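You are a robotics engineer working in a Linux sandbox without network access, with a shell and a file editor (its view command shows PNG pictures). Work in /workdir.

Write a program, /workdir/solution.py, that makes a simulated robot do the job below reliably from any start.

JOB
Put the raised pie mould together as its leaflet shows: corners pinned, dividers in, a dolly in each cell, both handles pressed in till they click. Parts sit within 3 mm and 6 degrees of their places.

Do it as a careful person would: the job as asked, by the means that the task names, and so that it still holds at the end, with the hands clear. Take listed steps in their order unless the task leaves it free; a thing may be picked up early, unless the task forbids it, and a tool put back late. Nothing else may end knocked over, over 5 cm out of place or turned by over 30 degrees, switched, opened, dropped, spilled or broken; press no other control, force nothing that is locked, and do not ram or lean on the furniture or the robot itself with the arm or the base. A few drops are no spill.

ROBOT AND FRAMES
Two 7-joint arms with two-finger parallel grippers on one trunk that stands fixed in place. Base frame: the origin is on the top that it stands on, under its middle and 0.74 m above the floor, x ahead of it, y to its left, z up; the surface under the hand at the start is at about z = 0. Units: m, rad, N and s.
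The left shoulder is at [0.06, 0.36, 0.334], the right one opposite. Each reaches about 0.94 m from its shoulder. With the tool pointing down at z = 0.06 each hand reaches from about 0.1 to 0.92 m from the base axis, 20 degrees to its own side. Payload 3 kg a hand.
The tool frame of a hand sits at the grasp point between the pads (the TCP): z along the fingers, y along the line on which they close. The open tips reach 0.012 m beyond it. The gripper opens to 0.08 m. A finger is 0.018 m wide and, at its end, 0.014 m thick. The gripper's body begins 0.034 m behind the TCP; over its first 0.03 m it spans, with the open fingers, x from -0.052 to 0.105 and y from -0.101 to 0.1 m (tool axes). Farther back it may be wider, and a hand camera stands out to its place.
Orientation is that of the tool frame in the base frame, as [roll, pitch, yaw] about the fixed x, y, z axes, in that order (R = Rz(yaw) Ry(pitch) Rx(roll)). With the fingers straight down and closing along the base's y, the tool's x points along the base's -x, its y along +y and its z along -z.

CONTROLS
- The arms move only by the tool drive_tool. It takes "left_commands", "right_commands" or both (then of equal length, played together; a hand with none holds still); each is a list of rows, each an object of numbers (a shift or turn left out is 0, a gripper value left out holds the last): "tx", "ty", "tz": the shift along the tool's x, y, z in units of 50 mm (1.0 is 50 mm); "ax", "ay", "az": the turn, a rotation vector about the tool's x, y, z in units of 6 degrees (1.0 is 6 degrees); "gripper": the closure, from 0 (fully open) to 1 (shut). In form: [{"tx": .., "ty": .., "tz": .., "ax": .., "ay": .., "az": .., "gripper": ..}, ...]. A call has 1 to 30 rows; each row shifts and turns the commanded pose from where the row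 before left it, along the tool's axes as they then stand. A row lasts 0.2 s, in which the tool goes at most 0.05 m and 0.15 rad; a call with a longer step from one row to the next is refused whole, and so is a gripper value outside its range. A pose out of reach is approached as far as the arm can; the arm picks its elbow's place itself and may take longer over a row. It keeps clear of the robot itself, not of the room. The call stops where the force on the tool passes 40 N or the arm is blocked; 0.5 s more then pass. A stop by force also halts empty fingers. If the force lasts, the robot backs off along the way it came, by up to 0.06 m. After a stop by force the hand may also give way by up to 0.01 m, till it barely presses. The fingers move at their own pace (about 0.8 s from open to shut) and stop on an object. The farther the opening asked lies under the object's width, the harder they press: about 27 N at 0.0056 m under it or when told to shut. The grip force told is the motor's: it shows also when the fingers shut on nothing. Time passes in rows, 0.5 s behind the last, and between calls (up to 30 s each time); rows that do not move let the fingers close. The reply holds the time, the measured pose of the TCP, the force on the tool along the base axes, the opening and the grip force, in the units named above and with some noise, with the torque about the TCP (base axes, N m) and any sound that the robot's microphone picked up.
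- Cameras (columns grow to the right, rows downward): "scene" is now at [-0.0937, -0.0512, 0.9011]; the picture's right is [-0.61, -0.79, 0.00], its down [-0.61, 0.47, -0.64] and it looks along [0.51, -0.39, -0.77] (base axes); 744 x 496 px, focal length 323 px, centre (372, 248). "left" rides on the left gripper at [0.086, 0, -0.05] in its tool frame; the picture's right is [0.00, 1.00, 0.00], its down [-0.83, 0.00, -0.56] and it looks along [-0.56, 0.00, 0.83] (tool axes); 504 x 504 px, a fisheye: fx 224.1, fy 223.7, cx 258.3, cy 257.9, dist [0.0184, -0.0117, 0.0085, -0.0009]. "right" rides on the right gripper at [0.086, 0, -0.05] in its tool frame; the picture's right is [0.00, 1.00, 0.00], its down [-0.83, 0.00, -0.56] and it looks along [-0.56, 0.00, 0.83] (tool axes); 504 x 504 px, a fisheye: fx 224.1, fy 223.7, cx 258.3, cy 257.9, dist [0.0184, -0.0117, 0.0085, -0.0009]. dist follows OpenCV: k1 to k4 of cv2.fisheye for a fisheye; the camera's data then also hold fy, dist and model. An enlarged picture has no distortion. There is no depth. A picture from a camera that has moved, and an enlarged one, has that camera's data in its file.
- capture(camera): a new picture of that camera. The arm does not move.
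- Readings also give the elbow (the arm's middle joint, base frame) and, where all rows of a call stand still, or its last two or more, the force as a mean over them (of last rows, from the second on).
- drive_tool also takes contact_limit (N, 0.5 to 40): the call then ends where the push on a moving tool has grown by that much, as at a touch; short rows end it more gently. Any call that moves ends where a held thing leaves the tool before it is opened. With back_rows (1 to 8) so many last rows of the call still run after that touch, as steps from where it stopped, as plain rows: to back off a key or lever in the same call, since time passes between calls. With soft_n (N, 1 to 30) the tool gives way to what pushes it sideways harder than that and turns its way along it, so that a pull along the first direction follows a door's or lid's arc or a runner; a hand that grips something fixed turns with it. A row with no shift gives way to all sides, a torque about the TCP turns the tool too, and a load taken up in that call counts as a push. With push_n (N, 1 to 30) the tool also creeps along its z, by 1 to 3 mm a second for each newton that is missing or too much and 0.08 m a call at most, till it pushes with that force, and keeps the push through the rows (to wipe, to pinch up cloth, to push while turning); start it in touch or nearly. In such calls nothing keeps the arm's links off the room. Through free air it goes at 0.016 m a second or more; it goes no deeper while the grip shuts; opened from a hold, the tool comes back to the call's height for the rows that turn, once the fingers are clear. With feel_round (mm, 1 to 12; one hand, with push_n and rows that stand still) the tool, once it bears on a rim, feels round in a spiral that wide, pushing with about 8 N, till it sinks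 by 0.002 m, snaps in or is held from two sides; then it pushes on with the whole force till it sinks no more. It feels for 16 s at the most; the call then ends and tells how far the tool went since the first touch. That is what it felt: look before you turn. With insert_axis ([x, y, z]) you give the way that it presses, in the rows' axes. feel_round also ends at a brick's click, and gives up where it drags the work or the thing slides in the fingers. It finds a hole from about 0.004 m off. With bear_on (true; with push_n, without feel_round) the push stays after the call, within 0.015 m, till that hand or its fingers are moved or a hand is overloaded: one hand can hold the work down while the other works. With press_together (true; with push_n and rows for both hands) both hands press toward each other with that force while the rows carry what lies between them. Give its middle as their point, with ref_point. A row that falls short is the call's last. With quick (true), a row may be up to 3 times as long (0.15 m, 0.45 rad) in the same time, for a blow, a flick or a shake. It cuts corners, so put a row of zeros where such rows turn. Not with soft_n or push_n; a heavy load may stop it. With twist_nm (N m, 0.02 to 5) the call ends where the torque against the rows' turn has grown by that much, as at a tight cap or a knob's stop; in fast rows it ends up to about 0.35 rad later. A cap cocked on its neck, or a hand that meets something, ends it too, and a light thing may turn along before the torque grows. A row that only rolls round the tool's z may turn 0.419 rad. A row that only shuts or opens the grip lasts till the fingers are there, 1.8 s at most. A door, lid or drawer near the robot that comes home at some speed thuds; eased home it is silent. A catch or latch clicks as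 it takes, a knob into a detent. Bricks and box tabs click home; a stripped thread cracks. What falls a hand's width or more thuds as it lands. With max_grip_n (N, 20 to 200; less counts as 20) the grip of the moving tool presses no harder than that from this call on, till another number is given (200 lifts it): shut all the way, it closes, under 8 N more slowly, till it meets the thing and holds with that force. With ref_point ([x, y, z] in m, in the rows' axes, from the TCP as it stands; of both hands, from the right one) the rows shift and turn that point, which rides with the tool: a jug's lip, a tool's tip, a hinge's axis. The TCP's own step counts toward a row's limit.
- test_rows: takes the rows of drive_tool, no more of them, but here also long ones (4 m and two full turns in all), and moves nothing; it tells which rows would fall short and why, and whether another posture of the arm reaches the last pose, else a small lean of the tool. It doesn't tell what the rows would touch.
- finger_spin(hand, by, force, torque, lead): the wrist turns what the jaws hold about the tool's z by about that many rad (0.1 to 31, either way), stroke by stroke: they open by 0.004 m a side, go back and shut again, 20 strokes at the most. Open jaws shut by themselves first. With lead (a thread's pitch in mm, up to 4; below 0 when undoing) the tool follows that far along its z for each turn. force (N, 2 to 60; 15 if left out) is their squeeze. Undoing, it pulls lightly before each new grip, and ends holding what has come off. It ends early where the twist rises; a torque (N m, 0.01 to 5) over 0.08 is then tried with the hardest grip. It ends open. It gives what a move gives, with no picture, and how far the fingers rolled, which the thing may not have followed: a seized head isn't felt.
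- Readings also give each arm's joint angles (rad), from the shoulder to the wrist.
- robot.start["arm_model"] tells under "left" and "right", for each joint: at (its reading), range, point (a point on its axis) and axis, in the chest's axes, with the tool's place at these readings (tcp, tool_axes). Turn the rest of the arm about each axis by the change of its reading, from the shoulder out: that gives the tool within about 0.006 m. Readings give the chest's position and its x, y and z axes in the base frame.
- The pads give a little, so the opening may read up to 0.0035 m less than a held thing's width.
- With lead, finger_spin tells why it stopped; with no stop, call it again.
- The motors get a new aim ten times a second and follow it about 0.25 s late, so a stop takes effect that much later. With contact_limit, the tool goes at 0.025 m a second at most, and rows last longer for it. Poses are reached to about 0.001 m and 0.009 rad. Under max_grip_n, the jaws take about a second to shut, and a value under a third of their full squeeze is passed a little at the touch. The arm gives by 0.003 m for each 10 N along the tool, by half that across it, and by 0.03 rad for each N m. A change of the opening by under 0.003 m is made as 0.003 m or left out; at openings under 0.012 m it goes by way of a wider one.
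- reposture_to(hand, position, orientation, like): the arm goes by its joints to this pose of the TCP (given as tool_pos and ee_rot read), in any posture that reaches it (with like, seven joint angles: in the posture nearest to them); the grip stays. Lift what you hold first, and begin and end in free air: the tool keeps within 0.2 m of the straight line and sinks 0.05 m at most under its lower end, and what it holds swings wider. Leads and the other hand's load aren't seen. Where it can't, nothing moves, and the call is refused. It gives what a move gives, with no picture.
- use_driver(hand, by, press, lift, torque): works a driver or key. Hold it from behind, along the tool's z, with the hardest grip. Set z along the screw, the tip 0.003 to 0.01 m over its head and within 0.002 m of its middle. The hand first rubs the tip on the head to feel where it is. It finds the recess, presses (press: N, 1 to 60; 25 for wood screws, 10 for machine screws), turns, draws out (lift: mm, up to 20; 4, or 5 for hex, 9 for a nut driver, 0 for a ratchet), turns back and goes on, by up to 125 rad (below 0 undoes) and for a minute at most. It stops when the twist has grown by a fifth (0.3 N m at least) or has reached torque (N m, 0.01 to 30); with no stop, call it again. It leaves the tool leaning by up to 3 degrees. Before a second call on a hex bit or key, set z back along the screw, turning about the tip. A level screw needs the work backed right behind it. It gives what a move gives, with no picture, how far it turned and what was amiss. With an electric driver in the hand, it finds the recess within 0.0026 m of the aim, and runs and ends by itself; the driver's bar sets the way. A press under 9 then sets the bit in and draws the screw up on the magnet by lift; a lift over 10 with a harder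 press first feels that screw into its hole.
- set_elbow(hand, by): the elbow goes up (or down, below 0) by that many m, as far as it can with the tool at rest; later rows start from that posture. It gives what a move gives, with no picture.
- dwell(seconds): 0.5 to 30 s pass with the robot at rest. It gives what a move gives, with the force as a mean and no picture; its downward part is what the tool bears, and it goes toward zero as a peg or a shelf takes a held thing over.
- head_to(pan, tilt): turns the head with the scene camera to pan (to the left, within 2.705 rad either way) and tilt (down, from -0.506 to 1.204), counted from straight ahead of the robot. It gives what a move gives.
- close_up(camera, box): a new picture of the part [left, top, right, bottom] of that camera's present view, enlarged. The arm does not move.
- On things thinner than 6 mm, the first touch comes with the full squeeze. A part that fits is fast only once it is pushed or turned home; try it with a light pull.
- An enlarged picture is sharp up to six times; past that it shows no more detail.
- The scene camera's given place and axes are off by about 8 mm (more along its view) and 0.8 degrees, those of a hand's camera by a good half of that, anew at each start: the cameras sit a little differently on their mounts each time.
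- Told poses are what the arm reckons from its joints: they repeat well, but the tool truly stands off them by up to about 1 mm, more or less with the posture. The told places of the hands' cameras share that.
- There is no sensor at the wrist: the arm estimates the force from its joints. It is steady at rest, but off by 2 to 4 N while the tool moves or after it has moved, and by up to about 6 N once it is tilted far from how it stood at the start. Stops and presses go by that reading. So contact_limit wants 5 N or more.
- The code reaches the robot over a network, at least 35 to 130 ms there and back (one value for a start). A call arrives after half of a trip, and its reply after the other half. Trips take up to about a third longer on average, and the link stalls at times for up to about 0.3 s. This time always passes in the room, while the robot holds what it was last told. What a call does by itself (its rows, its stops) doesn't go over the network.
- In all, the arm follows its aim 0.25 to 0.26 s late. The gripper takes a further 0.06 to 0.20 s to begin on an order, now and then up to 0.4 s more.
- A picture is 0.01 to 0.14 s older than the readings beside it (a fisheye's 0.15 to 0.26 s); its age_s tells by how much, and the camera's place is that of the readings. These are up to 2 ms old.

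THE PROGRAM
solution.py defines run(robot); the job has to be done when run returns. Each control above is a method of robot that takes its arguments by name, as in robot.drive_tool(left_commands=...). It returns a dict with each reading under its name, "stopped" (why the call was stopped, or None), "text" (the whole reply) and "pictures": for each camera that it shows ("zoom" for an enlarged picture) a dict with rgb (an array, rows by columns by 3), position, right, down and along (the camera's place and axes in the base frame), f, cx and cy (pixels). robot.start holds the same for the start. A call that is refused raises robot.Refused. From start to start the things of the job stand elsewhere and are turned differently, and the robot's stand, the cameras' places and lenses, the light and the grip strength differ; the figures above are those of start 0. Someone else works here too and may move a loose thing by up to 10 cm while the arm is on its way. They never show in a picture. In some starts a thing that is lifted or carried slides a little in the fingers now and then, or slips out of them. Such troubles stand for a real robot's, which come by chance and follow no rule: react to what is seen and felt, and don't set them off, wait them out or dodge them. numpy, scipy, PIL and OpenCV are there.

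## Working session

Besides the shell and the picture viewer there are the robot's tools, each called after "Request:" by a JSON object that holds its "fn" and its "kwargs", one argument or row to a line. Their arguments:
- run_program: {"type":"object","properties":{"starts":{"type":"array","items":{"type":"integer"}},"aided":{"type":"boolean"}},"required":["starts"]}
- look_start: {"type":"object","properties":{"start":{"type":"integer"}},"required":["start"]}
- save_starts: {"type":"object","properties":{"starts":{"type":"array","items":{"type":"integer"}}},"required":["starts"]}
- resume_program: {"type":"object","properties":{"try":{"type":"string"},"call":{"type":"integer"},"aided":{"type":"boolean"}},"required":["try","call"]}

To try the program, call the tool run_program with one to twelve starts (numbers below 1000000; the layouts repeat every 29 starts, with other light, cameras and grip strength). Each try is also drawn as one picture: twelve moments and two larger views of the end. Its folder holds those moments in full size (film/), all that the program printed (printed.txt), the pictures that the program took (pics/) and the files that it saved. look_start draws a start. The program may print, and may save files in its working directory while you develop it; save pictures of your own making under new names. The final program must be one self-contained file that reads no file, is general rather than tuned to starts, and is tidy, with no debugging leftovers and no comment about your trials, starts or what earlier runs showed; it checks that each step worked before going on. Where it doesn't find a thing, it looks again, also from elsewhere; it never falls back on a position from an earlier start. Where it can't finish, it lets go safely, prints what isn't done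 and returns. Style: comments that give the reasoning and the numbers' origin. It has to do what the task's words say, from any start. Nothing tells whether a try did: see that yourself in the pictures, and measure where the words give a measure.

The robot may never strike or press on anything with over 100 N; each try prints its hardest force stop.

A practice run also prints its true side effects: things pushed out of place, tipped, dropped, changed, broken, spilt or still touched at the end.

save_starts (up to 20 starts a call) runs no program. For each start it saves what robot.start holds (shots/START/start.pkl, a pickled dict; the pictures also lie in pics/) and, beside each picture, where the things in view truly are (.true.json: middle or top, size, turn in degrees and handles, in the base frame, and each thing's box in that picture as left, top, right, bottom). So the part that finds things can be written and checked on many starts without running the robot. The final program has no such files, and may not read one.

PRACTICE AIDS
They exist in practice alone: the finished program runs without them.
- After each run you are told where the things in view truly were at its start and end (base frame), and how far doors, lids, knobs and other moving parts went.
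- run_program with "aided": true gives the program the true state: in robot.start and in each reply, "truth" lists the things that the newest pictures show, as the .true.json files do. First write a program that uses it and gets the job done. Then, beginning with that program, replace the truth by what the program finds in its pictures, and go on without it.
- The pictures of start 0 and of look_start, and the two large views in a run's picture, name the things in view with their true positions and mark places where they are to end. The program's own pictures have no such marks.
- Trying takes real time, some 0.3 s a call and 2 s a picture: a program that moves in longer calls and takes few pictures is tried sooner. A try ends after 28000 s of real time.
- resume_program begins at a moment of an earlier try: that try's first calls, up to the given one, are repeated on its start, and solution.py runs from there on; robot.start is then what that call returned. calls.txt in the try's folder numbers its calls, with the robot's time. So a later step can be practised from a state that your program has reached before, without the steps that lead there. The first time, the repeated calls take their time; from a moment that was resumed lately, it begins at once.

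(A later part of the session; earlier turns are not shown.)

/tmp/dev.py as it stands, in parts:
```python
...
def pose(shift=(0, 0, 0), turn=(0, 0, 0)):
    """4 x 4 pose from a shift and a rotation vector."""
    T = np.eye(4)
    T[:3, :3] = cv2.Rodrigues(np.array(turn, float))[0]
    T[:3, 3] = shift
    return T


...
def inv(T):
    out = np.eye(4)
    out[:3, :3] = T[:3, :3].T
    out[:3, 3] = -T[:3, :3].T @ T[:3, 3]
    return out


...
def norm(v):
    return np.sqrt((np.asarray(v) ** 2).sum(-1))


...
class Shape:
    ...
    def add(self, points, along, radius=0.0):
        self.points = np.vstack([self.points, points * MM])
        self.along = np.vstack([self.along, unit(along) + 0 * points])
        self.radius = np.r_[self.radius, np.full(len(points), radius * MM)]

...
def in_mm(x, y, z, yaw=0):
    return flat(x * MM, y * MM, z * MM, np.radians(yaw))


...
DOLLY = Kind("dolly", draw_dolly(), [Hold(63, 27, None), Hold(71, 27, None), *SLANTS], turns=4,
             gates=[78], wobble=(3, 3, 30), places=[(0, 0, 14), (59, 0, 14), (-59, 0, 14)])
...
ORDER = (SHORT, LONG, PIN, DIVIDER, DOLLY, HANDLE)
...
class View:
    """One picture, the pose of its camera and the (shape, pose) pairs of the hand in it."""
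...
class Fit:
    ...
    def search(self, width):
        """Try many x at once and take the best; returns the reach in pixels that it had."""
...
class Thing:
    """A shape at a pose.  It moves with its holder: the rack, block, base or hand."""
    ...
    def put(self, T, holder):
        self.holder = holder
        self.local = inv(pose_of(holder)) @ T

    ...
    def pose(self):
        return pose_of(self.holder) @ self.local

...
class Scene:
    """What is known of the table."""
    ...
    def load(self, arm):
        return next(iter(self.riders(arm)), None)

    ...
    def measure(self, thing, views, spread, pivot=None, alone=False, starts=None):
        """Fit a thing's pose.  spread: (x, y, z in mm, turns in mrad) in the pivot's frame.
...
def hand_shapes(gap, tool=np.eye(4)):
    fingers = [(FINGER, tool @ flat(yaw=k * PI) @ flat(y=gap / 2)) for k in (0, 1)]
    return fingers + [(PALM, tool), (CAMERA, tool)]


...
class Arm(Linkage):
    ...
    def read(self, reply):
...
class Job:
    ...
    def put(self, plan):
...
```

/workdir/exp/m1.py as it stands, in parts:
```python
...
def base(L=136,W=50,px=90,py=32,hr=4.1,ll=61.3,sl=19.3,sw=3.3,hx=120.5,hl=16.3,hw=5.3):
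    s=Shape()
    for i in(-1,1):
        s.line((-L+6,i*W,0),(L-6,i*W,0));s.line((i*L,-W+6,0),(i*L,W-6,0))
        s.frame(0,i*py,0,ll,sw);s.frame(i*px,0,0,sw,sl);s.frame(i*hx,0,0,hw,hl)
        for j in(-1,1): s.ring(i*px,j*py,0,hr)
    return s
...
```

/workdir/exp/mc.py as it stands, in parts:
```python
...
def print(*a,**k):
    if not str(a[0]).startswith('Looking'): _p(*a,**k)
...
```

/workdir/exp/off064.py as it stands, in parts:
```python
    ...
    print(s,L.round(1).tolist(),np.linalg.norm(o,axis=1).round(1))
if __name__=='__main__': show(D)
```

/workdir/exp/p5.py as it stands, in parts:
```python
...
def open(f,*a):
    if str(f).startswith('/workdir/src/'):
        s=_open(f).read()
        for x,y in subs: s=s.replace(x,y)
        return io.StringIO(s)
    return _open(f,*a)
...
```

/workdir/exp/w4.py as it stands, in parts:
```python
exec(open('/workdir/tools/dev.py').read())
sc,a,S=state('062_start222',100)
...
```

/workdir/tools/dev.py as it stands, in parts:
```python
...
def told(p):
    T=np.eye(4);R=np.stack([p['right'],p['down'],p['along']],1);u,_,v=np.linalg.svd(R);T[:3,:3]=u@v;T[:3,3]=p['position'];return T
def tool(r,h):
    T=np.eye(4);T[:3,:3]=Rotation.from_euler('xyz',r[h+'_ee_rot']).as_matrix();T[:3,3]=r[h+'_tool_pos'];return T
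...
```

View /workdir/view/a.png

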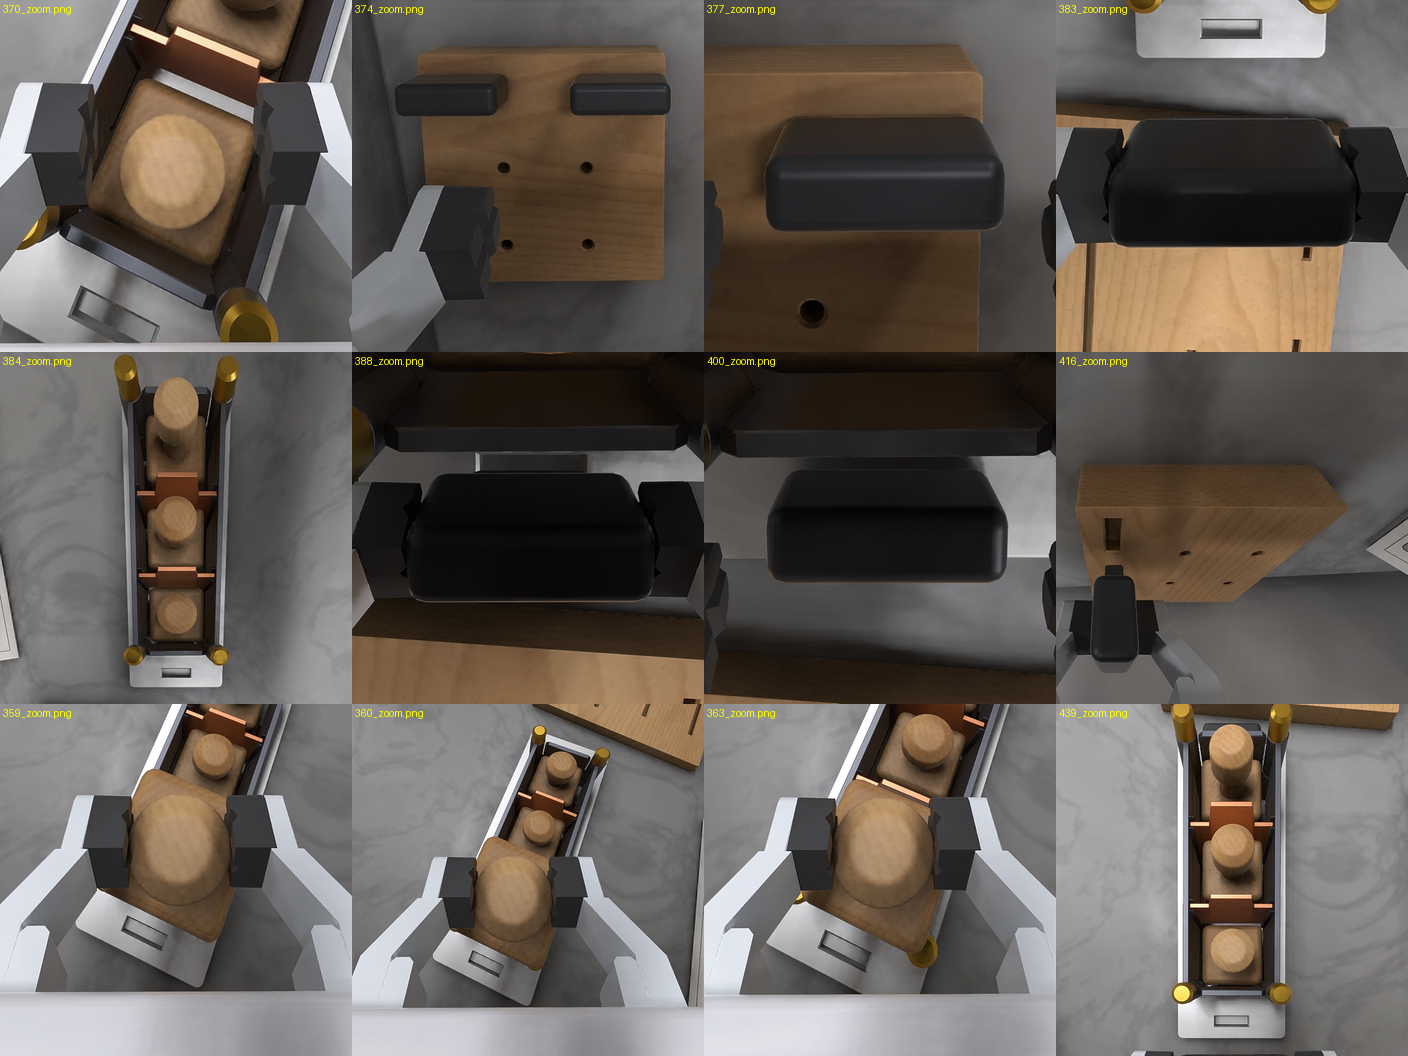

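```bash
cd /workdir && ls shots/0 shots/0/pics; python - <<'E'
import json,glob
for f in glob.glob('/workdir/shots/0/pics/*scene.true.json'):
    d=json.load(open(f))
    L=d if isinstance(d,list) else d.get('things',d)
    print(type(d), list(d.keys()) if isinstance(d,dict) else '')
    seen=set()
    for t in L:
        n=t.get('name')
        if n not in seen: seen.add(n);print(str(t)[:230])
E
grep -n "dolly" runs/062_start220/log.txt | cut -c1-140 | tail -24
```

```text
shots/0:
pics
start.pkl

shots/0/pics:
000_left.json
000_left.png
000_left.true.json
000_right.json
000_right.png
000_right.true.json
000_scene.json
000_scene.png
000_scene.true.json
<class 'dict'> ['time_s', 'things']
{'name': 'mould base', 'centre': [0.377, -0.489, 0.007], 'size': [0.272, 0.1, 0.014], 'yaw': -89.0, 'tilt': 0, 'foot_top_z': [0.0, 0.014], 'box': [348, 253, 398, 307]}
{'name': 'long mould wall', 'centre': [0.344, -0.222, 0.044], 'size': [0.195, 0.015, 0.068], 'yaw': -85.0, 'tilt': 0, 'foot_top_z': [0.01, 0.078], 'box': [295, 294, 351, 342]}
{'name': 'short mould wall', 'centre': [0.279, -0.172, 0.044], 'size': [0.079, 0.015, 0.068], 'yaw': -85.0, 'tilt': 0, 'foot_top_z': [0.01, 0.078], 'box': [311, 336, 335, 361]}
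{'name': 'copper divider', 'centre': [0.22, -0.177, 0.048], 'size': [0.059, 0.003, 0.078], 'yaw': -85.0, 'tilt': 0, 'foot_top_z': [0.009, 0.087], 'box': [327, 352, 346, 374]}
{'name': 'corner pin', 'centre': [0.414, -0.726, 0.048], 'size': [0.014, 0.014, 0.083], 'yaw': -127.0, 'tilt': 2, 'foot_top_z': [0.006, 0.089]}
{'name': 'pie dolly', 'centre': [0.102, -0.633, 0.045], 'size': [0.045, 0.045, 0.089], 'yaw': 110.0, 'tilt': 0, 'foot_top_z': [0.0, 0.089], 'box': [477, 292, 492, 312]}
{'name': 'mould handle', 'centre': [0.39, -0.683, 0.043], 'size': [0.016, 0.048, 0.038], 'yaw': -37.0, 'tilt': 0, 'foot_top_z': [0.024, 0.062]}
325:[72]    fit dolly held [ 0.7 -0.1  0.1 -1.8 -5.2  0.9] sup 0.56 0.57 n 389
326:[72]    fit dolly held [ 0.7 -0.1  0.1 -1.7 -5.2  0.9] sup 0.56 0.57 n 389
327:[72]    fit dolly held [ 0.6 -0.1  0.1 -2.2 -5.4  0.9] sup 0.57 0.57 n 389
331:[73]    fit dolly  [ 0.1  0.2  1.2  2.  -0.2  3. ] sup 0.50 0.51 n 504
332:[73] MOVE dolly base [0. 0.] cost 1.5 lean 0.20 [-0.8 -0.2 -0.6  2.6 -0.4  0.8 -1.1] [-0.2 -0.4 -0.   2.8 -0.2  0.9 -0.6] t 521.8
334:[74]    fit dolly  [-1.2 -0.   0.4 -3.7  5.3 23.7] sup 0.61 0.61 n 531
335:[75]    fit dolly  [-0.3 -0.1  1.2 -0.9  1.2  2.2] sup 0.41 0.41 n 1030
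339:[76]    fit dolly held [ 1.6  0.2 -1.7 -6.6 -4.3  1.4] sup 0.63 0.64 n 419
340:[76]    fit dolly held [ 1.6  0.1 -1.7 -4.8 -4.2  1.3] sup 0.63 0.64 n 422
341:[76]    fit dolly held [ 1.6  0.2 -1.8 -7.3 -4.2  2.2] sup 0.63 0.64 n 421
343:[78]    fit dolly held [ 1.4  0.1 -1.7 -4.3 -4.7  0.7] sup 0.66 0.66 n 391
344:[78]    fit dolly held [ 1.5  0.1 -1.8 -3.9 -3.6  0.6] sup 0.64 0.65 n 391
345:[78]    fit dolly held [ 1.5  0.1 -1.8 -5.3 -4.4  1.5] sup 0.65 0.66 n 393
349:[79]    fit dolly  [ 0.5  0.9 -0.   4.4 -0.7  0.9] sup 0.49 0.50 n 446
350:[79] MOVE dolly base [0.059 0.   ] cost 2.8 lean 0.45 [-0.9 -0.  -0.2  2.6 -0.9  0.4 -1.7] [ 0.3 -0.5 -0.5  2.8 -0.5  1.2 -0.4] t 561.8
352:[80]    fit dolly  [  0.1  -1.1   1.   -4.9  -0.5 -55.3] sup 0.58 0.59 n 578
353:[81]    fit dolly  [ 0.  -0.1 -0.1 -1.2 -0.1  2.7] sup 0.38 0.38 n 1107
357:[82]    fit dolly held [ 1.  -0.  -0.8 -5.  -1.4  0.6] sup 0.55 0.55 n 438
358:[82]    fit dolly held [ 1.  -0.  -0.7 -4.7 -1.7  0.3] sup 0.55 0.55 n 437
359:[82]    fit dolly held [ 1.1 -0.  -0.8 -5.2 -1.3  1. ] sup 0.55 0.55 n 434
361:[84]    fit dolly held [ 1.3  0.1 -0.7 -4.9 -1.1  1.3] sup 0.56 0.57 n 425
362:[84]    fit dolly held [ 1.3  0.1 -0.7 -4.9 -0.8  1.1] sup 0.56 0.57 n 424
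363:[84]    fit dolly held [ 1.3  0.1 -0.7 -5.2 -0.7  2.3] sup 0.57 0.57 n 424
367:[85]    fit dolly  [-1.1  0.2  0.7 -2.4  4.8 -0.3] sup 0.60 0.61 n 477
```

```bash
cd /workdir && sed -n 1,154p src/d_view.py; sed -n 255,315p src/e_scene.py
```

```text
# -------------------------------------------------------------------------- pictures

class View:
    """One picture, the pose of its camera and the (shape, pose) pairs of the hand in it."""

    def __init__(self, picture, camera, hand=()):
        self.data, self.camera, self.hand = picture, camera, list(hand)
        self.rgb = np.asarray(picture["rgb"])
        # Ratios of brightness do not depend on the light; the 12 keeps grain in the dark low.
        self.log = np.log(self.rgb.astype(np.float32) + 12)
        self.fisheye = picture.get("model") == "fisheye"

    def pixels(self, P):
        """Pixel places of points given in the camera's frame."""
        d = self.data
        if self.fisheye:
            r = np.hypot(P[..., 0], P[..., 1]) + 1e-12
            angle = np.arctan2(r, P[..., 2])
            scale = angle * np.polyval([*d["dist"][::-1], 1], np.minimum(angle, 1.6) ** 2) / r
        else:
            scale = 1 / np.maximum(P[..., 2], 1e-6)
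        centre = [d["cx"] - 0.5, d["cy"] - 0.5]  # arrays count from a pixel's middle
        return P[..., :2] * scale[..., None] * [d["f"], d.get("fy", d["f"])] + centre

    def grey(self):
        """Most of a view from high above is grey table: its median tells light and colour cast."""
        return np.median(self.log[40:300, 100:400], (0, 1))

    def shows(self, uv, rim=4):
        size = np.array(self.rgb.shape[1::-1])
        inside = np.all((uv > rim) & (uv < size - 1 - rim), -1)
        if self.fisheye:  # the lens draws a disc of 254 px radius
            inside &= norm(uv - [self.data["cx"], self.data["cy"]]) < 252 - rim
        return inside


def seen_edges(view, shape, T, screens):
    """Edge points of a shape (T: shape to camera) that the view shows, 3 px or more apart."""
    eye = inv(T)[:3, 3]
    points = shape.edges_from(eye)
    uv = view.pixels(apply(T, points))
    run = view.pixels(apply(T, points + shape.along * Shape.STEP * MM)) - uv
    length = np.minimum(norm(run), 3) * view.shows(uv)
    keep = np.flatnonzero(np.diff(np.floor(np.cumsum(length) / 3), prepend=0))
    keep = keep[~shape.hides(eye, points[keep], -0.1 * MM)]
    for screen, S in screens:
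        keep = keep[~screen.hides(inv(S)[:3, 3], apply(inv(S) @ T, points[keep]), 0.7 * MM)]
    return points[keep], uv[keep], unit(run[keep])


def edge_strength(view, uv, run, reach, taps):
    """Contrast across the drawn edges, from -reach to +reach pixels off them."""
    pitch = reach / (taps // 2)
    blur = max(0.6, 0.6 * float(np.median(pitch)))
    image = cv2.GaussianBlur(view.log, (0, 0), blur)
    steps = (np.arange(taps + 2) - taps // 2 - 1) * pitch[:, None]
    across = uv[:, None] + steps[..., None] * (run[:, None, ::-1] * [-1, 1])
    profile = 0
    for side in (-1.5, 0, 1.5):
        at = (across + side * run[:, None]).astype(np.float32)
        profile = profile + cv2.remap(image, at, None, cv2.INTER_CUBIC,
                                      borderMode=cv2.BORDER_REPLICATE) / 3
    slope = norm(profile[:, 2:] - profile[:, :-2]) / (2 * pitch[:, None])
    return slope * np.hypot(blur, 0.8)


class Fit:
    """Fits numbers x (0 = as expected) so that drawn edges fall on edges in the pictures.

    Each sight is (view, shape, place, screens): place(x) is the shape's pose in the camera's
    frame, screens are the (shape, pose) pairs that may hide it.  spread says how far each
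    number may be off.  support is the share of the drawn edges that were found, in the
    direction where it is least: a thing that has slid along its long edges keeps those.
    """

    TAPS = 41
    FAINT = 0.035  # contrast at which an edge counts half; grain and wood stay below it

    def __init__(self, sights, spread):
        self.sights = sights
        self.spread = np.array(spread, float)
        self.x = np.zeros(len(spread))
        self.support, self.doubt, self.evidence, self.count = 0.0, 0.0, 0.0, 0
        width = 1.0
        while width > 0.02 and self.search(width) > 6:
            width *= 0.4
        for _ in range(3):
            self.settle()

    def gather(self, width):
        """Per edge point: pixels moved per unit of x, reach in pixels, contrasts, direction."""
        out = []
        for view, shape, place, screens in self.sights:
            points, uv, run = seen_edges(view, shape, place(self.x), screens)
            if len(points):
                normal = run[:, ::-1] * [-1, 1]
                J = np.stack([((view.pixels(apply(place(self.x + d), points)) - uv) * normal).sum(1)
                              for d in 1e-6 * np.eye(len(self.x))], 1) / 1e-6
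                reach = np.clip(2.5 * width * norm(J * self.spread), 5, 150)
                out.append((J, reach, edge_strength(view, uv, run, reach, self.TAPS), run))
        return [np.concatenate(column) for column in zip(*out)] if out else None

    def search(self, width):
        """Try many x at once and take the best; returns the reach in pixels that it had."""
        data = self.gather(width)
        if data is None:
            return 0
        # The few edges across a thin plate get as much say as the many along it.
        run = data[3]
        say = np.cumsum((run @ np.linalg.inv(run.T @ run + 8 * np.eye(2)) * run).sum(1))
        chosen = np.searchsorted(say, np.linspace(0, say[-1], 400))
        J, reach, contrast, _ = (a[chosen] for a in data)
        half = self.TAPS // 2
        crest = contrast / (maximum_filter1d(contrast, 5, axis=1) + 1e-9)
        merit = crest ** 2 * contrast ** 2 / (contrast ** 2 + (2 * self.FAINT) ** 2)
        merit[:, [0, -1]] = merit.mean(1, keepdims=True)
        best, cloud = np.zeros((1, len(self.x))), width * self.spread
        for count in (3000, 1500, 700, 400):
            tries = best[RNG.integers(len(best), size=count)]
            tries = np.vstack([best, tries + RNG.normal(size=tries.shape) * cloud])
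            tap = np.clip(np.rint(tries @ (J.T * half / reach)).astype(int) + half, 0, 2 * half)
            score = merit[np.arange(len(J)), tap].mean(1)
            score -= 0.003 * (((self.x + tries) / self.spread) ** 2).sum(1)
            best, cloud = tries[np.argsort(-score)[:24]], cloud * 0.4
        self.x = self.x + best[0]
        return np.percentile(reach, 75)

    def settle(self):
        """Least squares on the nearest crests of contrast, to a fraction of a pixel."""
        data = self.gather(0)
        if data is None:
            return
        J, reach, contrast, run = data
        left, mid, right = contrast[:, :-2], contrast[:, 1:-1], contrast[:, 2:]
        merit = ((mid > left) & (mid >= right)) * mid ** 2 / (mid ** 2 + self.FAINT ** 2)
        tap = np.arange(1, self.TAPS - 1) - self.TAPS // 2
        tap = tap + np.clip((right - left) / np.maximum(2 * (2 * mid - left - right), 1e-9), -1, 1)
        where = tap * reach[:, None] / (self.TAPS // 2)
        rows, step = np.arange(len(J)), 0 * self.x
        prior = 3 / self.spread ** 2  # neighbours on an edge err alike: three count as one
        for gate in (2.0, 1.5, 1.0, 1.0):
            off = where - (J @ step)[:, None]
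            near = merit * np.exp(-0.5 * (off / gate) ** 2)
            pick = near.argmax(1)
            weight = near[rows, pick]
            H = (J.T * weight) @ J + np.diag(prior)
            step = np.linalg.solve(H, (J.T * weight) @ where[rows, pick] - prior * self.x)
        self.x = self.x + step
        found = (merit * mid)[rows, pick] / (contrast.max(1) + 1e-9)
        found *= np.exp(-0.5 * (off[rows, pick] / 0.7) ** 2)
        drawn = run.T @ run + np.eye(2)
        self.support = eigvalsh((run.T * found) @ run, drawn)[0]
        self.doubt = eigvalsh((run.T * (1 - found)) @ run, drawn)[1]
        self.evidence, self.count = (found - 0.3).sum(), len(J)  # chance finds 0.3 of the edges
        for holder, seat in self.seats(part) + places:
            off = inv(holder.pose @ seat) @ T
            askew = wrap(yaw_of(off), 2 * PI / part.kind.turns) if part.kind.turns else 0
            if norm(off[:3, 3]) < 0.005 and max(abs(askew), tilt_of(off)) < 0.12:
                return holder, holder.pose @ seat
        return None

    def could_rest(self, part, T):
        """Whether a part at T touches something and does not lie within anything."""
        fixed = [(TABLE, np.eye(4)), (MAST, np.eye(4))]
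        items = sum((other.bulk() for other in self.present()), fixed)
        core = 0.8 * part.shape.points + 0.2 * part.shape.middle()
        within = np.mean(Boxes.of(items).to_points(apply(raised(T, 0.003), core)) == 0)
        # The leaflet is too steep to hold a part: what shows on it is only printed.
        supports = Boxes.of([item for item in items if item[0] is not SHEET])
        touching = supports.to_points(apply(T, part.shape.points)).min() < 0.006
        return touching and within < 0.2 or bool(self.seat_at(part, T))

    def settle(self, part, T):
        """Note where a lost part was seen: in a slot or its place, on its feet, or astray."""
        seat = self.seat_at(part, T)
        if not seat and part.kind in (DOLLY, HANDLE) and tilt_of(T) < 0.12 and T[2, 3] < 0.004:
            seat = None, on_table(T)
        holder, T = seat or (None, T)
        part.lost, part.astray = False, not seat
        part.put(self.rested(part, T), holder)
        part.fell |= part.astray

    def measure(self, thing, views, spread, pivot=None, alone=False, starts=None):
        """Fit a thing's pose.  spread: (x, y, z in mm, turns in mrad) in the pivot's frame.

        The search is random and may catch a wrong edge, so the best of some starts counts.
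        """
        pivot = thing.pose if pivot is None else pivot
        members, fits = [thing] + ([] if alone else self.riders(thing)), []
        for start in starts or [np.eye(4)] * 2:
            sights = []
            for view, member in itertools.product(views, members):
                A, B = inv(view.camera) @ pivot @ start, inv(pivot) @ member.pose
                sights.append((view, member.shape, lambda x, A=A, B=B: A @ moved(x) @ B,
                               self.screens(view, member)))
            fits.append(Fit(sights, np.maximum(spread, 1e-3) * 0.001))
            fits[-1].pose = pivot @ start @ moved(fits[-1].x) @ inv(pivot) @ thing.pose
        fit = max(fits, key=lambda fit: fit.support - fit.doubt)
        note('   fit', thing.name, 'held' * (type(thing.holder).__name__ == 'Arm') + 'alone' * alone, (np.r_[(inv(pivot) @ fit.pose @ inv(thing.pose) @ pivot)[:3, 3], turn_of(inv(pivot) @ fit.pose @ inv(thing.pose) @ pivot)] * 1000).round(1), 'sup %.2f %.2f n %d' % (fit.support, 1 - fit.doubt, fit.count))
        return fit

    def measure_freely(self, part, views, guesses, far=2, doubts=None):
        """Fit a part that may be some mm off in any way from one of some guesses."""
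        fits, before, size = [], part.pose, np.ptp(part.shape.corners(), axis=0)
        swing = 2 * far / np.sqrt(norm(size) ** 2 - size ** 2) * (1, 1, bool(part.kind.turns))
        for T in guesses:
            part.put(T, part.holder)
            for _ in range(2):
                fit = self.measure(part, views, (far, far, far, *swing),
                                   part.pose @ pose(part.shape.middle()), starts=[np.eye(4)])
                part.put(fit.pose, part.holder)
            if doubts and doubts(fit):
                fit.support = fit.evidence = 0
            fits.append(fit)
        part.put(before, part.holder)
```

```bash
cd /workdir && sed -n 332,349p runs/062_start220/log.txt | cut -c1-150; cat > exp/do1.py <<'E'
import re,glob,numpy as np,pickle
np.set_printoptions(precision=1,suppress=True,linewidth=200)
def arr(s): return np.array(re.search(r'\[([^\]]*)\]',s[s.index(']')+1:])[1].split(),float)
R=[]
for f in sorted(glob.glob('runs/0[4-6]*/log.txt')):
    cur=None
    for l in open(f):
        if ' MOVE ' in l or 'PICK' in l:
            cur=dict(f=f[5:-8],lean=float(re.search(r'lean (\S+)',l)[1]),place=arr(l)[0],held=[]) if 'MOVE dolly base' in l else None
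        elif cur is not None:
            if 'fit dolly held' in l: cur['held'].append(arr(l))
            elif '  seat ' in l: cur['seat']=arr(l);cur['force']=np.array(re.findall(r'\[([^\]]*)\]',l)[2].split(),float)
            elif 'fit dolly  ' in l and 'seat' in cur:
                cur['sit']=arr(l);cur['sup']=float(re.search(r'sup (\S+)',l)[1]);cur['shot']=int(l[1:l.index(']')]);R.append(cur);cur=None
pickle.dump(R,open('/tmp/do1.pkl','wb'))
d=np.array([np.linalg.norm(r['sit'][:2]) for r in R]);print(len(R),np.percentile(d,[50,75,90,95,98,100]),(d>2).mean(),(d>2.5).mean(),(d>3).mean())
print('seat',np.percentile([np.linalg.norm(r['seat'][:2]) for r in R],[50,75,90,95,98,100]))
print('sup',np.percentile([r['sup'] for r in R],[0,2,10,50,90])*100)
for i in np.argsort(-d)[:25]:
    r=R[i];print(r['f'],r['shot'],r['lean'],r['place'],'seat',r['seat'],'sit',r['sit'],r['sup'],'held',r['held'][-3][:3],r['force'])
E
python exp/do1.py
```

```text
[73] MOVE dolly base [0. 0.] cost 1.5 lean 0.20 [-0.8 -0.2 -0.6  2.6 -0.4  0.8 -1.1] [-0.2 -0.4 -0.   2.8 -0.2  0.9 -0.6] t 521.8
[73] route 0
[74]    fit dolly  [-1.2 -0.   0.4 -3.7  5.3 23.7] sup 0.61 0.61 n 531
[75]    fit dolly  [-0.3 -0.1  1.2 -0.9  1.2  2.2] sup 0.41 0.41 n 1030
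[75]       miss [-0.2 -0.2  0. ] lag [ 0.7 -0.1] [-2. -1.  3.] [-0.1 -0.8  0.3]
[75]    gap 0.027 [-0.1 -0.8  0.4]
[75] route 0
[76]    fit dolly held [ 1.6  0.2 -1.7 -6.6 -4.3  1.4] sup 0.63 0.64 n 419
[76]    fit dolly held [ 1.6  0.1 -1.7 -4.8 -4.2  1.3] sup 0.63 0.64 n 422
[76]    fit dolly held [ 1.6  0.2 -1.8 -7.3 -4.2  2.2] sup 0.63 0.64 n 421
[77]    fit base  [ 0.3  0.5  0.5 -2.1 -0.3 -2.2] sup 0.71 0.71 n 1077
[78]    fit dolly held [ 1.4  0.1 -1.7 -4.3 -4.7  0.7] sup 0.66 0.66 n 391
[78]    fit dolly held [ 1.5  0.1 -1.8 -3.9 -3.6  0.6] sup 0.64 0.65 n 391
[78]    fit dolly held [ 1.5  0.1 -1.8 -5.3 -4.4  1.5] sup 0.65 0.66 n 393
[78]    fit base alone [-0.   0.   0.1 -0.1  0.2  0.6] sup 0.89 0.90 n 467
[78]       miss [-0.2  0.4 -0.2] lag [-0.2  0.4] [ 2. -0.  3.] [ 1.1 -0.7 -1. ]
[78]    seat [0.091 0.023 0.843] [ 1.8 -0.5  0.3]
[79]    fit dolly  [ 0.5  0.9 -0.   4.4 -0.7  0.9] sup 0.49 0.50 n 446
265 [0.6 0.9 1.2 1.4 2.  2.5] 0.022641509433962263 0.0 0.0
seat [0.6 0.8 1.  1.2 1.4 1.8]
sup [40.  42.3 48.  56.  63. ]
059_start214 77 0.2 0.0 seat [-0.3  0.7 -1. ] sit [-2.4  0.6  0.4 -5.2  1.7  3. ] 0.52 held [-0.3 -0.4  0.4] [-0.1  0.8  0.3]
048_start172 158 -0.5 0.059 seat [ 0.3  0.2 -2.5] sit [  0.7   2.2  -1.6  -2.5   0.1 -16.6] 0.56 held [-0.7 -0.1  0.1] [0.8 0.3 1.2]
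043_start143 81 -0.5 0.059 seat [ 0.3  1.1 -2. ] sit [ 0.5  2.  -1.5 -2.1 -0.9 -1. ] 0.52 held [0.1 0.  0.2] [-0.9  2.3  0.4]
062_start221 119 -0.7 0.0 seat [ 0.4 -0.  -2.3] sit [ 0.7  1.9 -0.5 -2.2  0.1 -2.2] 0.49 held [0.9 0.1 0.3] [-1.7 -1.7 -1.5]
043_start146 85 -0.7 0.059 seat [-0.2 -0.5 -1.8] sit [ 0.3 -2.  -1.1  0.1 -2.9  2.7] 0.52 held [0.2 0.1 0.3] [ 1.1 -0.7  0.8]
059_start213 80 1.0 -0.059 seat [ 1.   0.6 -0.5] sit [-0.3 -2.   0.4 -6.3 12.1  2.4] 0.7 held [0.6 0.4 0.7] [-0.2 -0.9  1.7]
048_start169 86 0.0 0.059 seat [ 0.6 -0.3 -1.3] sit [ 1.1  1.5 -1.3  2.  -0.9 18.7] 0.53 held [ 1.7 -0.6 -0.3] [ 0.6 -1.3  2. ]
058_start205 86 0.0 0.0 seat [ 0.5  1.2 -1.1] sit [-0.2  1.8  0.   1.8  0.6 -6.1] 0.52 held [-1.7  0.2  0.7] [ 1.1 -0.5  1.3]
062_start219 104 0.2 0.059 seat [-0.6 -0.7  0.7] sit [ -1.   -1.4   0.7  -2.   -1.5 -13.7] 0.5 held [ 0.3 -0.5 -1.3] [0.6 2.2 0.7]
050_start193 77 0.8 0.059 seat [-0.4  0.1  1.7] sit [  0.8  -1.3  -0.3  -5.    1.6 -17.8] 0.58 held [-1.1  0.   1.7] [-2.7  1.2  2.6]
048_start167 98 0.2 -0.059 seat [ 0.1 -0.  -0.7] sit [-1.5  0.2  0.5 -1.7  2.2 19. ] 0.48 held [-0.3  0.1  0.1] [-2.1  0.4  3.3]
050_start190 69 -0.7 0.059 seat [ 0.2 -0.2 -1.2] sit [ 0.1 -1.5 -0.9 -0.6 -0.6 -5.6] 0.48 held [0.1 0.1 0.1] [-1.4  0.3  3.4]
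048_start168 75 -0.71 0.059 seat [-0.5  0.8 -1.1] sit [ -0.5   1.4   0.1  -0.5  -2.7 -27.2] 0.49 held [0.1 0.7 1.3] [-0.8 -0.1  0.3]
062_start226 99 -0.69 -0.059 seat [-0.2  0.4 -0.5] sit [ 0.2  1.4 -0.3  3.4  2.2  3. ] 0.54 held [ 1.2 -0.2 -0.2] [ 0.7 -0.6  0.4]
062_start224 84 -0.5 0.059 seat [-0.2  0.9 -2.4] sit [-0.1  1.4 -1.3  1.7 -0.4 24.6] 0.47 held [0.  0.  0.2] [ 1.2 -0.2  1. ]
049_start177 230 0.2 0.0 seat [0.5 0.1 1.6] sit [ 0.7  1.2  0.5  4.3 -4.9 -2.4] 0.4 held [ 1.2  0.  -2. ] [ 0.5 -0.2  0. ]
062_start227 86 0.0 0.059 seat [ 0.8 -0.5 -0.9] sit [ 0.8  1.1 -0.9  0.9 -0.2 -5.5] 0.54 held [ 0.6 -0.7 -0.7] [-1.   2.5  0.3]
058_start196 88 0.2 -0.059 seat [-0.1 -0.8  0.5] sit [ -1.2  -0.6   1.   -0.7  -0.9 -12. ] 0.49 held [-0.6  0.  -1.2] [ 0.2 -0.8  1.5]
059_start206 74 0.2 0.0 seat [ 0.1 -0.4  0.1] sit [-1.3 -0.3 -0.5  1.6  2.9  0.1] 0.41 held [-0.5  0.4 -0.7] [-1.4  0.   0.9]
049_start181 142 0.8 -0.059 seat [ 0.3 -0.1  2.1] sit [  0.7  -1.1  -0.4  -1.8   4.1 -43.1] 0.64 held [-0.3  0.3 -1.7] [ 0.7 -1.2  0.5]
048_start173 71 0.8 0.059 seat [0.4 0.5 0.1] sit [-1.2 -0.5  0.2 -0.8  7.   5.3] 0.64 held [0.4 0.4 0.4] [ 1.   0.2 -1.6]
058_start203 102 0.2 0.0 seat [1.  0.5 0.1] sit [ 0.8  1.   0.2  1.6 -0.4 -2.1] 0.43 held [ 0.6 -0.1 -0.9] [ 0.  -2.   2.9]
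043_start150 68 0.6 -0.059 seat [-0.3  0.5 -1. ] sit [-0.4  1.2  0.5  7.2  0.4  3.8] 0.59 held [-0.2 -0.1  1.6] [-2.6  2.2  1.7]
058_start204 97 -0.7 0.0 seat [-0.7 -0.4  0.7] sit [ 0.3 -1.2  0.2  1.   0.   1.8] 0.5 held [ 1.2  0.7 -2.1] [3.2 0.2 0.9]
058_start199 73 0.6 -0.059 seat [ 0.9 -0.6 -1.1] sit [ 0.3 -1.2  0.1 -1.3  2.3  6.8] 0.47 held [1.6 0.3 1. ] [-0.2 -0.7  2.4]
```

```bash
cd /workdir && sed -n 1,75p src/e_scene.py; sed -n 165,250p src/e_scene.py; grep -n "def measure_on_table" -A22 src/e_scene.py
```

```text
# ----------------------------------------------------------------------------- scene

# A fit's support is 0.5 to 0.7 where the thing is, and 0.2 to 0.35 where it is not.
SURE, LIKELY = 0.45, 0.37
UNSEEN = -1.0

# How far a fit may stray: (x, y, z in mm, turns in mrad).
STEADY = (0.7, 0.7, 0.5, 2, 2, 5)
NEARLY = (1.5, 1.5, 1.5, 8, 8, 8)  # as far as the two arms may disagree
TWISTED = (1.5, 1, 2, 30, 70, 20)


class Thing:
    """A shape at a pose.  It moves with its holder: the rack, block, base or hand."""

    def __init__(self, name, shape, T=np.eye(4), holder=None, kind=None):
        self.name, self.shape, self.kind = name, shape, kind
        self.width = None    # between the pads, while it is held
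        self.taken = None    # its pose in the hand as the fingers shut, or after a slide
        self.lost = False    # a part whose pose is only where it was last known to be
        self.astray = False  # a part that stands neither on the table nor down in a slot
        self.home = False    # seen or felt to be down in its place
        self.clicked, self.fell, self.nudges = False, False, 0
        self.not_at = collections.deque(maxlen=15)  # where it was lately sought in vain
        self.put(T, holder)

    def put(self, T, holder):
        self.holder = holder
        self.local = inv(pose_of(holder)) @ T

    @property
    def pose(self):
        return pose_of(self.holder) @ self.local

    def corners(self):
        return apply(self.pose, self.shape.corners())

    def bulk(self):
        """(shape, pose) of what fills its room; one box would not do for the leaning leaflet."""
        if self.shape is LEAFLET:
            return [(EASEL, self.pose), (SHEET, self.pose @ pose(turn=LEAFLET_SLOPE * X))]
        return [(self.shape, self.pose)]


def pose_of(holder):
    return holder.pose if holder else np.eye(4)


class TopView:
    """The table from above, on a grid, at any height; made from several pictures."""

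    CELL = 0.003
    XS, YS = np.arange(-0.1, 0.8, CELL), np.arange(-1.0, 0.7, CELL)

    def __init__(self, views, load=None):
        self.views = views
        self.clear = np.ones(views[0].rgb.shape[:2], np.uint8)
        if load:  # a part in the hand covers the same pixels in every picture
            uv = views[-1].pixels(apply(inv(views[-1].camera) @ load.pose, load.shape.points))
            cv2.fillConvexPoly(self.clear, cv2.convexHull(uv.astype(np.int32)), 0)
            self.clear = cv2.erode(self.clear, np.ones((21, 21)))
        self.layers = {}

    def layer(self, cue, z):
        """A cue at height z (mm), as a mean in which the nearest cameras count most."""
        if (cue, z) not in self.layers:
            grid = np.stack(np.meshgrid(self.XS, self.YS, z * MM, indexing="ij"), -1)[:, :, 0]
            total, weights = 0, 1.0
            for view in self.views:
                P = apply(inv(view.camera), grid)
                uv = view.pixels(P).astype(np.float32)
                image = cv2.remap(view.log, uv, None, cv2.INTER_LINEAR) - view.grey()
                weight = view.shows(uv, 6) * cv2.remap(self.clear, uv, None, 0) / norm(P) ** 5
                total, weights = total + weight * getattr(self, cue)(image), weights + weight
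    wall_tops = level_edges(items, z + 60, (0.5, 0))
    if shape is BASE:
        return level_edges(items[:1], z, (0.7, 0.7)) + wall_tops, np.arange(0, 2 * PI, 0.04)
    probes = [("wood", 0.6, z, rim(x - 6, y - 6, 5)), ("wood", 0.4, z, rim(0.57 * x, 0.57 * y, 2)),
              ("wood", -0.5, z, rim(x + 6, y + 6, 4)), ("wood", -0.5, 3, rim(x + 6, y + 6, 4))]
    for part in riders:  # black handles and brass heads tell the block's front from its back
        if part.kind in (HANDLE, PIN):
            weight, height = (-0.2, 50) if part.kind is HANDLE else (0.03, 85)
            probes.append(("wood", weight, height, part.local[None, :2, 3] / MM))
    return probes + level_edges(items[:1], z, (0.15, 0.15)) + wall_tops, np.arange(0, 2 * PI, 0.05)


class Scene:
    """What is known of the table."""

    def __init__(self):
        self.things = []
        self.base = Thing("base", BASE)
        self.rack, self.block = Thing("rack", RACK), Thing("block", BLOCK)
        self.side = UNSEEN  # y of the table's right edge; the room's wall stands just beyond it
        self.back = 1.0   # x of the wall behind the table
        self.left = 0.8   # y from which on the other kit lies
        self.first_views = []

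    def riders(self, holder):
        return [thing for thing in self.things if thing.holder is holder]

    def load(self, arm):
        return next(iter(self.riders(arm)), None)

    def present(self):
        return [thing for thing in self.things if not thing.lost]

    def ground(self, spots, inset=0):
        """Height of what a fallen part would lie on at each of the spots."""
        height = np.zeros(len(spots))
        tops = [(thing, thing.shape.boxes[0][1]) for thing in self.things
                if thing.shape in (BASE, RACK, BLOCK, TRAY)]
        if not self.loose(LONG):  # the rim of the mould
            tops.append((self.base, np.array([92, 34, 74]) * MM))
        for holder, corner in tops:
            beyond = abs(apply(inv(holder.pose), spots)) - corner
            height[beyond[:, :2].max(1) < -inset] = corner[2]
        return height

    def rested(self, part, T):
        """Raise a fallen part out of what it lies on: from above, heights are some mm unsure."""
        points = apply(T, part.shape.points)
        sunk = (self.ground(points, 0.003) - points[:, 2]).max()
        return raised(T, sunk) if part.astray and 0 < sunk < 0.005 else T

    def near_ground(self, point):
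        return abs(point[2] - self.ground(point[None])[0]) < 0.007

    def imagine(self):
        """A copy of the scene in which things can be moved about, and each thing's twin in it."""
        later, twin = copy.copy(self), {thing: copy.copy(thing) for thing in self.things}
        later.things = list(twin.values())
        later.base, later.rack, later.block = twin[self.base], twin[self.rack], twin[self.block]
        for thing in later.things:
            thing.holder = twin.get(thing.holder, thing.holder)
        return later, twin

    def loose(self, kind):
        return [part for part in self.things if part.kind is kind and part.holder is not self.base]

    def open_places(self, kind):
        """Empty places on the base, the farthest from the arm's foot first."""
        taken = [part.local for part in self.riders(self.base) if part.kind is kind]
        places = [T for T in kind.places if all(apart(T, other) > 0.02 for other in taken)]
        return sorted(places, key=lambda T: -apart(self.base.pose @ T, FOOT))

    def screens(self, view, member):
        """What may hide a thing in a picture."""
        return view.hand + [(other.shape, inv(view.camera) @ other.pose)
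                            for other in self.present() if other is not member]

    def seats(self, part):
        """(holder, pose on it) of the empty slots and holes in the wood that take such a part."""
        return [(holder, T) for holder, slots in ((self.rack, IN_RACK), (self.block, IN_BLOCK))
                for kind, T in slots if kind is part.kind
                and all(apart(rider.local, T) > 0.01 for rider in self.riders(holder))]

    def lose(self, part):
        part.put(part.pose, None)
        part.lost, part.home = True, False
329:    def measure_on_table(self, thing, views, far=3, alone=False):
330-        """Fit a thing that may have slid on the table by some mm."""
331-        swing = 0.7 * far / abs(thing.shape.corners()[:, :2]).max()  # as far at its ends
332-        # Most of a dolly's edges are round and fit at any heading: try its body at several.
333-        headings = np.arange(-2, 3) * PI / 10 if thing.kind is DOLLY else (0, 0)
334-        return self.measure(thing, views, (far, far, 0.7, 2, 2, swing),
335-                            flat(*thing.corners().mean(0)[:2]), alone,
336-                            [flat(yaw=yaw) for yaw in headings])
337-
338-    def find(self, thing, top, known):
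339-        """Put a thing where the top view shows it; False if it is nowhere to be seen.
340-
341-        A thing that is known already is sought round its last place and heading.
342-        """
343-        probes, yaws = pattern(thing.shape, self.riders(thing))
344-        before, allowed = thing.pose, top.inside(np.eye(4), -2, (2, self.left + 0.2, 2))
345-        if known:
346-            allowed &= top.inside(on_table(before), -0.16, 0.16)
347-            yaws = yaws if thing.kind else yaws[abs(wrap(yaws - yaw_of(before))) < 1.2]
348-        for other in self.present():
349-            if other is not thing and not other.holder:
350-                low, high = other.shape.bounds()
351-                allowed &= ~top.inside(other.pose, low - 0.018, high + 0.018)
```

```bash
cd /workdir && cat > exp/do2.py <<'E'
exec(open('/workdir/tools/dev.py').read())
import json
note=lambda *a:None
np.set_printoptions(precision=1,suppress=True,linewidth=200)
B={230:(353,-510,-171.5),231:(410,-408,-76),232:(377,-489,-89),233:(355,-305,-56),234:(153,-625,-166),235:(328,-203,-90.5),236:(378,-200,-92),237:(330,-205,-90),238:(404,-222,105),239:(275,-459,81),240:(365,-484,1),241:(365,-361,-146.6)}
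st=pickle.load(open('/workdir/shots/0/start.pkl','rb'));M=inv(tool(st,'right'))@told(st['pictures']['right'])
def mould(T):
    sc=Scene();sc.things=[sc.base];sc.base.put(T,None)
    for k in ORDER[:5]:
        for P in k.places: sc.things.append(Thing(k.name,k.shape,P,sc.base,k))
    return sc
def offsets(sc,v,far=3):
    D=[t for t in sc.things if t.kind is DOLLY]
    for d in D: d.put(d.pose,None)
    for sp in (far,far,2,5,5,3*far),(.7,.7,.7,3,3,3):
        f=sc.measure(sc.base,[v],sp);sc.base.put(f.pose,None)
        for d,P in zip(D,DOLLY.places): d.put(sc.base.pose@P,None)
    out=[]
    if f.support>.4 and f.count>150:
        for d in D:
            g=sc.measure(d,[v],(2,2,0,0,0,30));out.append((g.x[[0,1,5]]*1000,round(g.support,2),g.count))
    return f,out
if __name__=='__main__':
  for s in map(int,sys.argv[1:]):
    for fn in sorted(glob.glob(f'/workdir/runs/064_start{s}/pics/*.png'))[-28:]:
        p=json.load(open(fn[:-3]+'json'));p['rgb']=cv2.imread(fn)[...,::-1].copy()
        v=View(p,told(p),hand_shapes(.034,inv(M))[:3]);sc=mould(in_mm(*B[s][:2],0,B[s][2]))
        f,out=offsets(sc,v,4)
        if out: print(s,fn[-12:],'%.2f'%f.support,f.count,*[o if o[2]>100 and o[1]>.4 else '-' for o in out])
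E
OMP_NUM_THREADS=1 timeout 550 python exp/do2.py 237 240 | sed 's/array//g;s/np.float64//g'
```

```text
237 360_zoom.png 0.44 635 (([ 0.2,  1. , -4.7]), (0.54), 189) - (([-0.2, -0. ,  4.8]), (0.63), 160)
237 370_zoom.png 0.49 577 (([-0.1,  0.9, -6.8]), (0.49), 141) (([ 3.9,  0.6, -2.6]), (0.5), 426) -
237 383_zoom.png 0.68 196 - - -
237 384_zoom.png 0.57 708 (([-1.4,  0.2,  1.6]), (0.69), 225) (([ 2.8,  0.2, -4.9]), (0.49), 271) (([-1.7, -0.7,  7. ]), (0.63), 177)
237 439_zoom.png 0.60 694 (([0.2, 0.7, 0. ]), (0.6), 243) (([4.4, 0.6, 0.2]), (0.69), 216) (([-0.2, -0.2,  4.5]), (0.51), 245)
237 57_right.png 0.42 324 - - -
240 430_zoom.png 0.50 520 - (([ 2. , -3.1, 16.7]), (0.47), 231) -
240 445_zoom.png 0.42 705 - - -
240 454_zoom.png 0.45 577 (([-2.4, -2.8, 20.5]), (0.46), 211) - -
240 469_zoom.png 0.58 677 - - -
240 488_zoom.png 0.71 172 - - -
240 497_zoom.png 0.46 467 - - -
240 524_zoom.png 0.40 599 - - -
240 525_zoom.png 0.43 414 - - -
```

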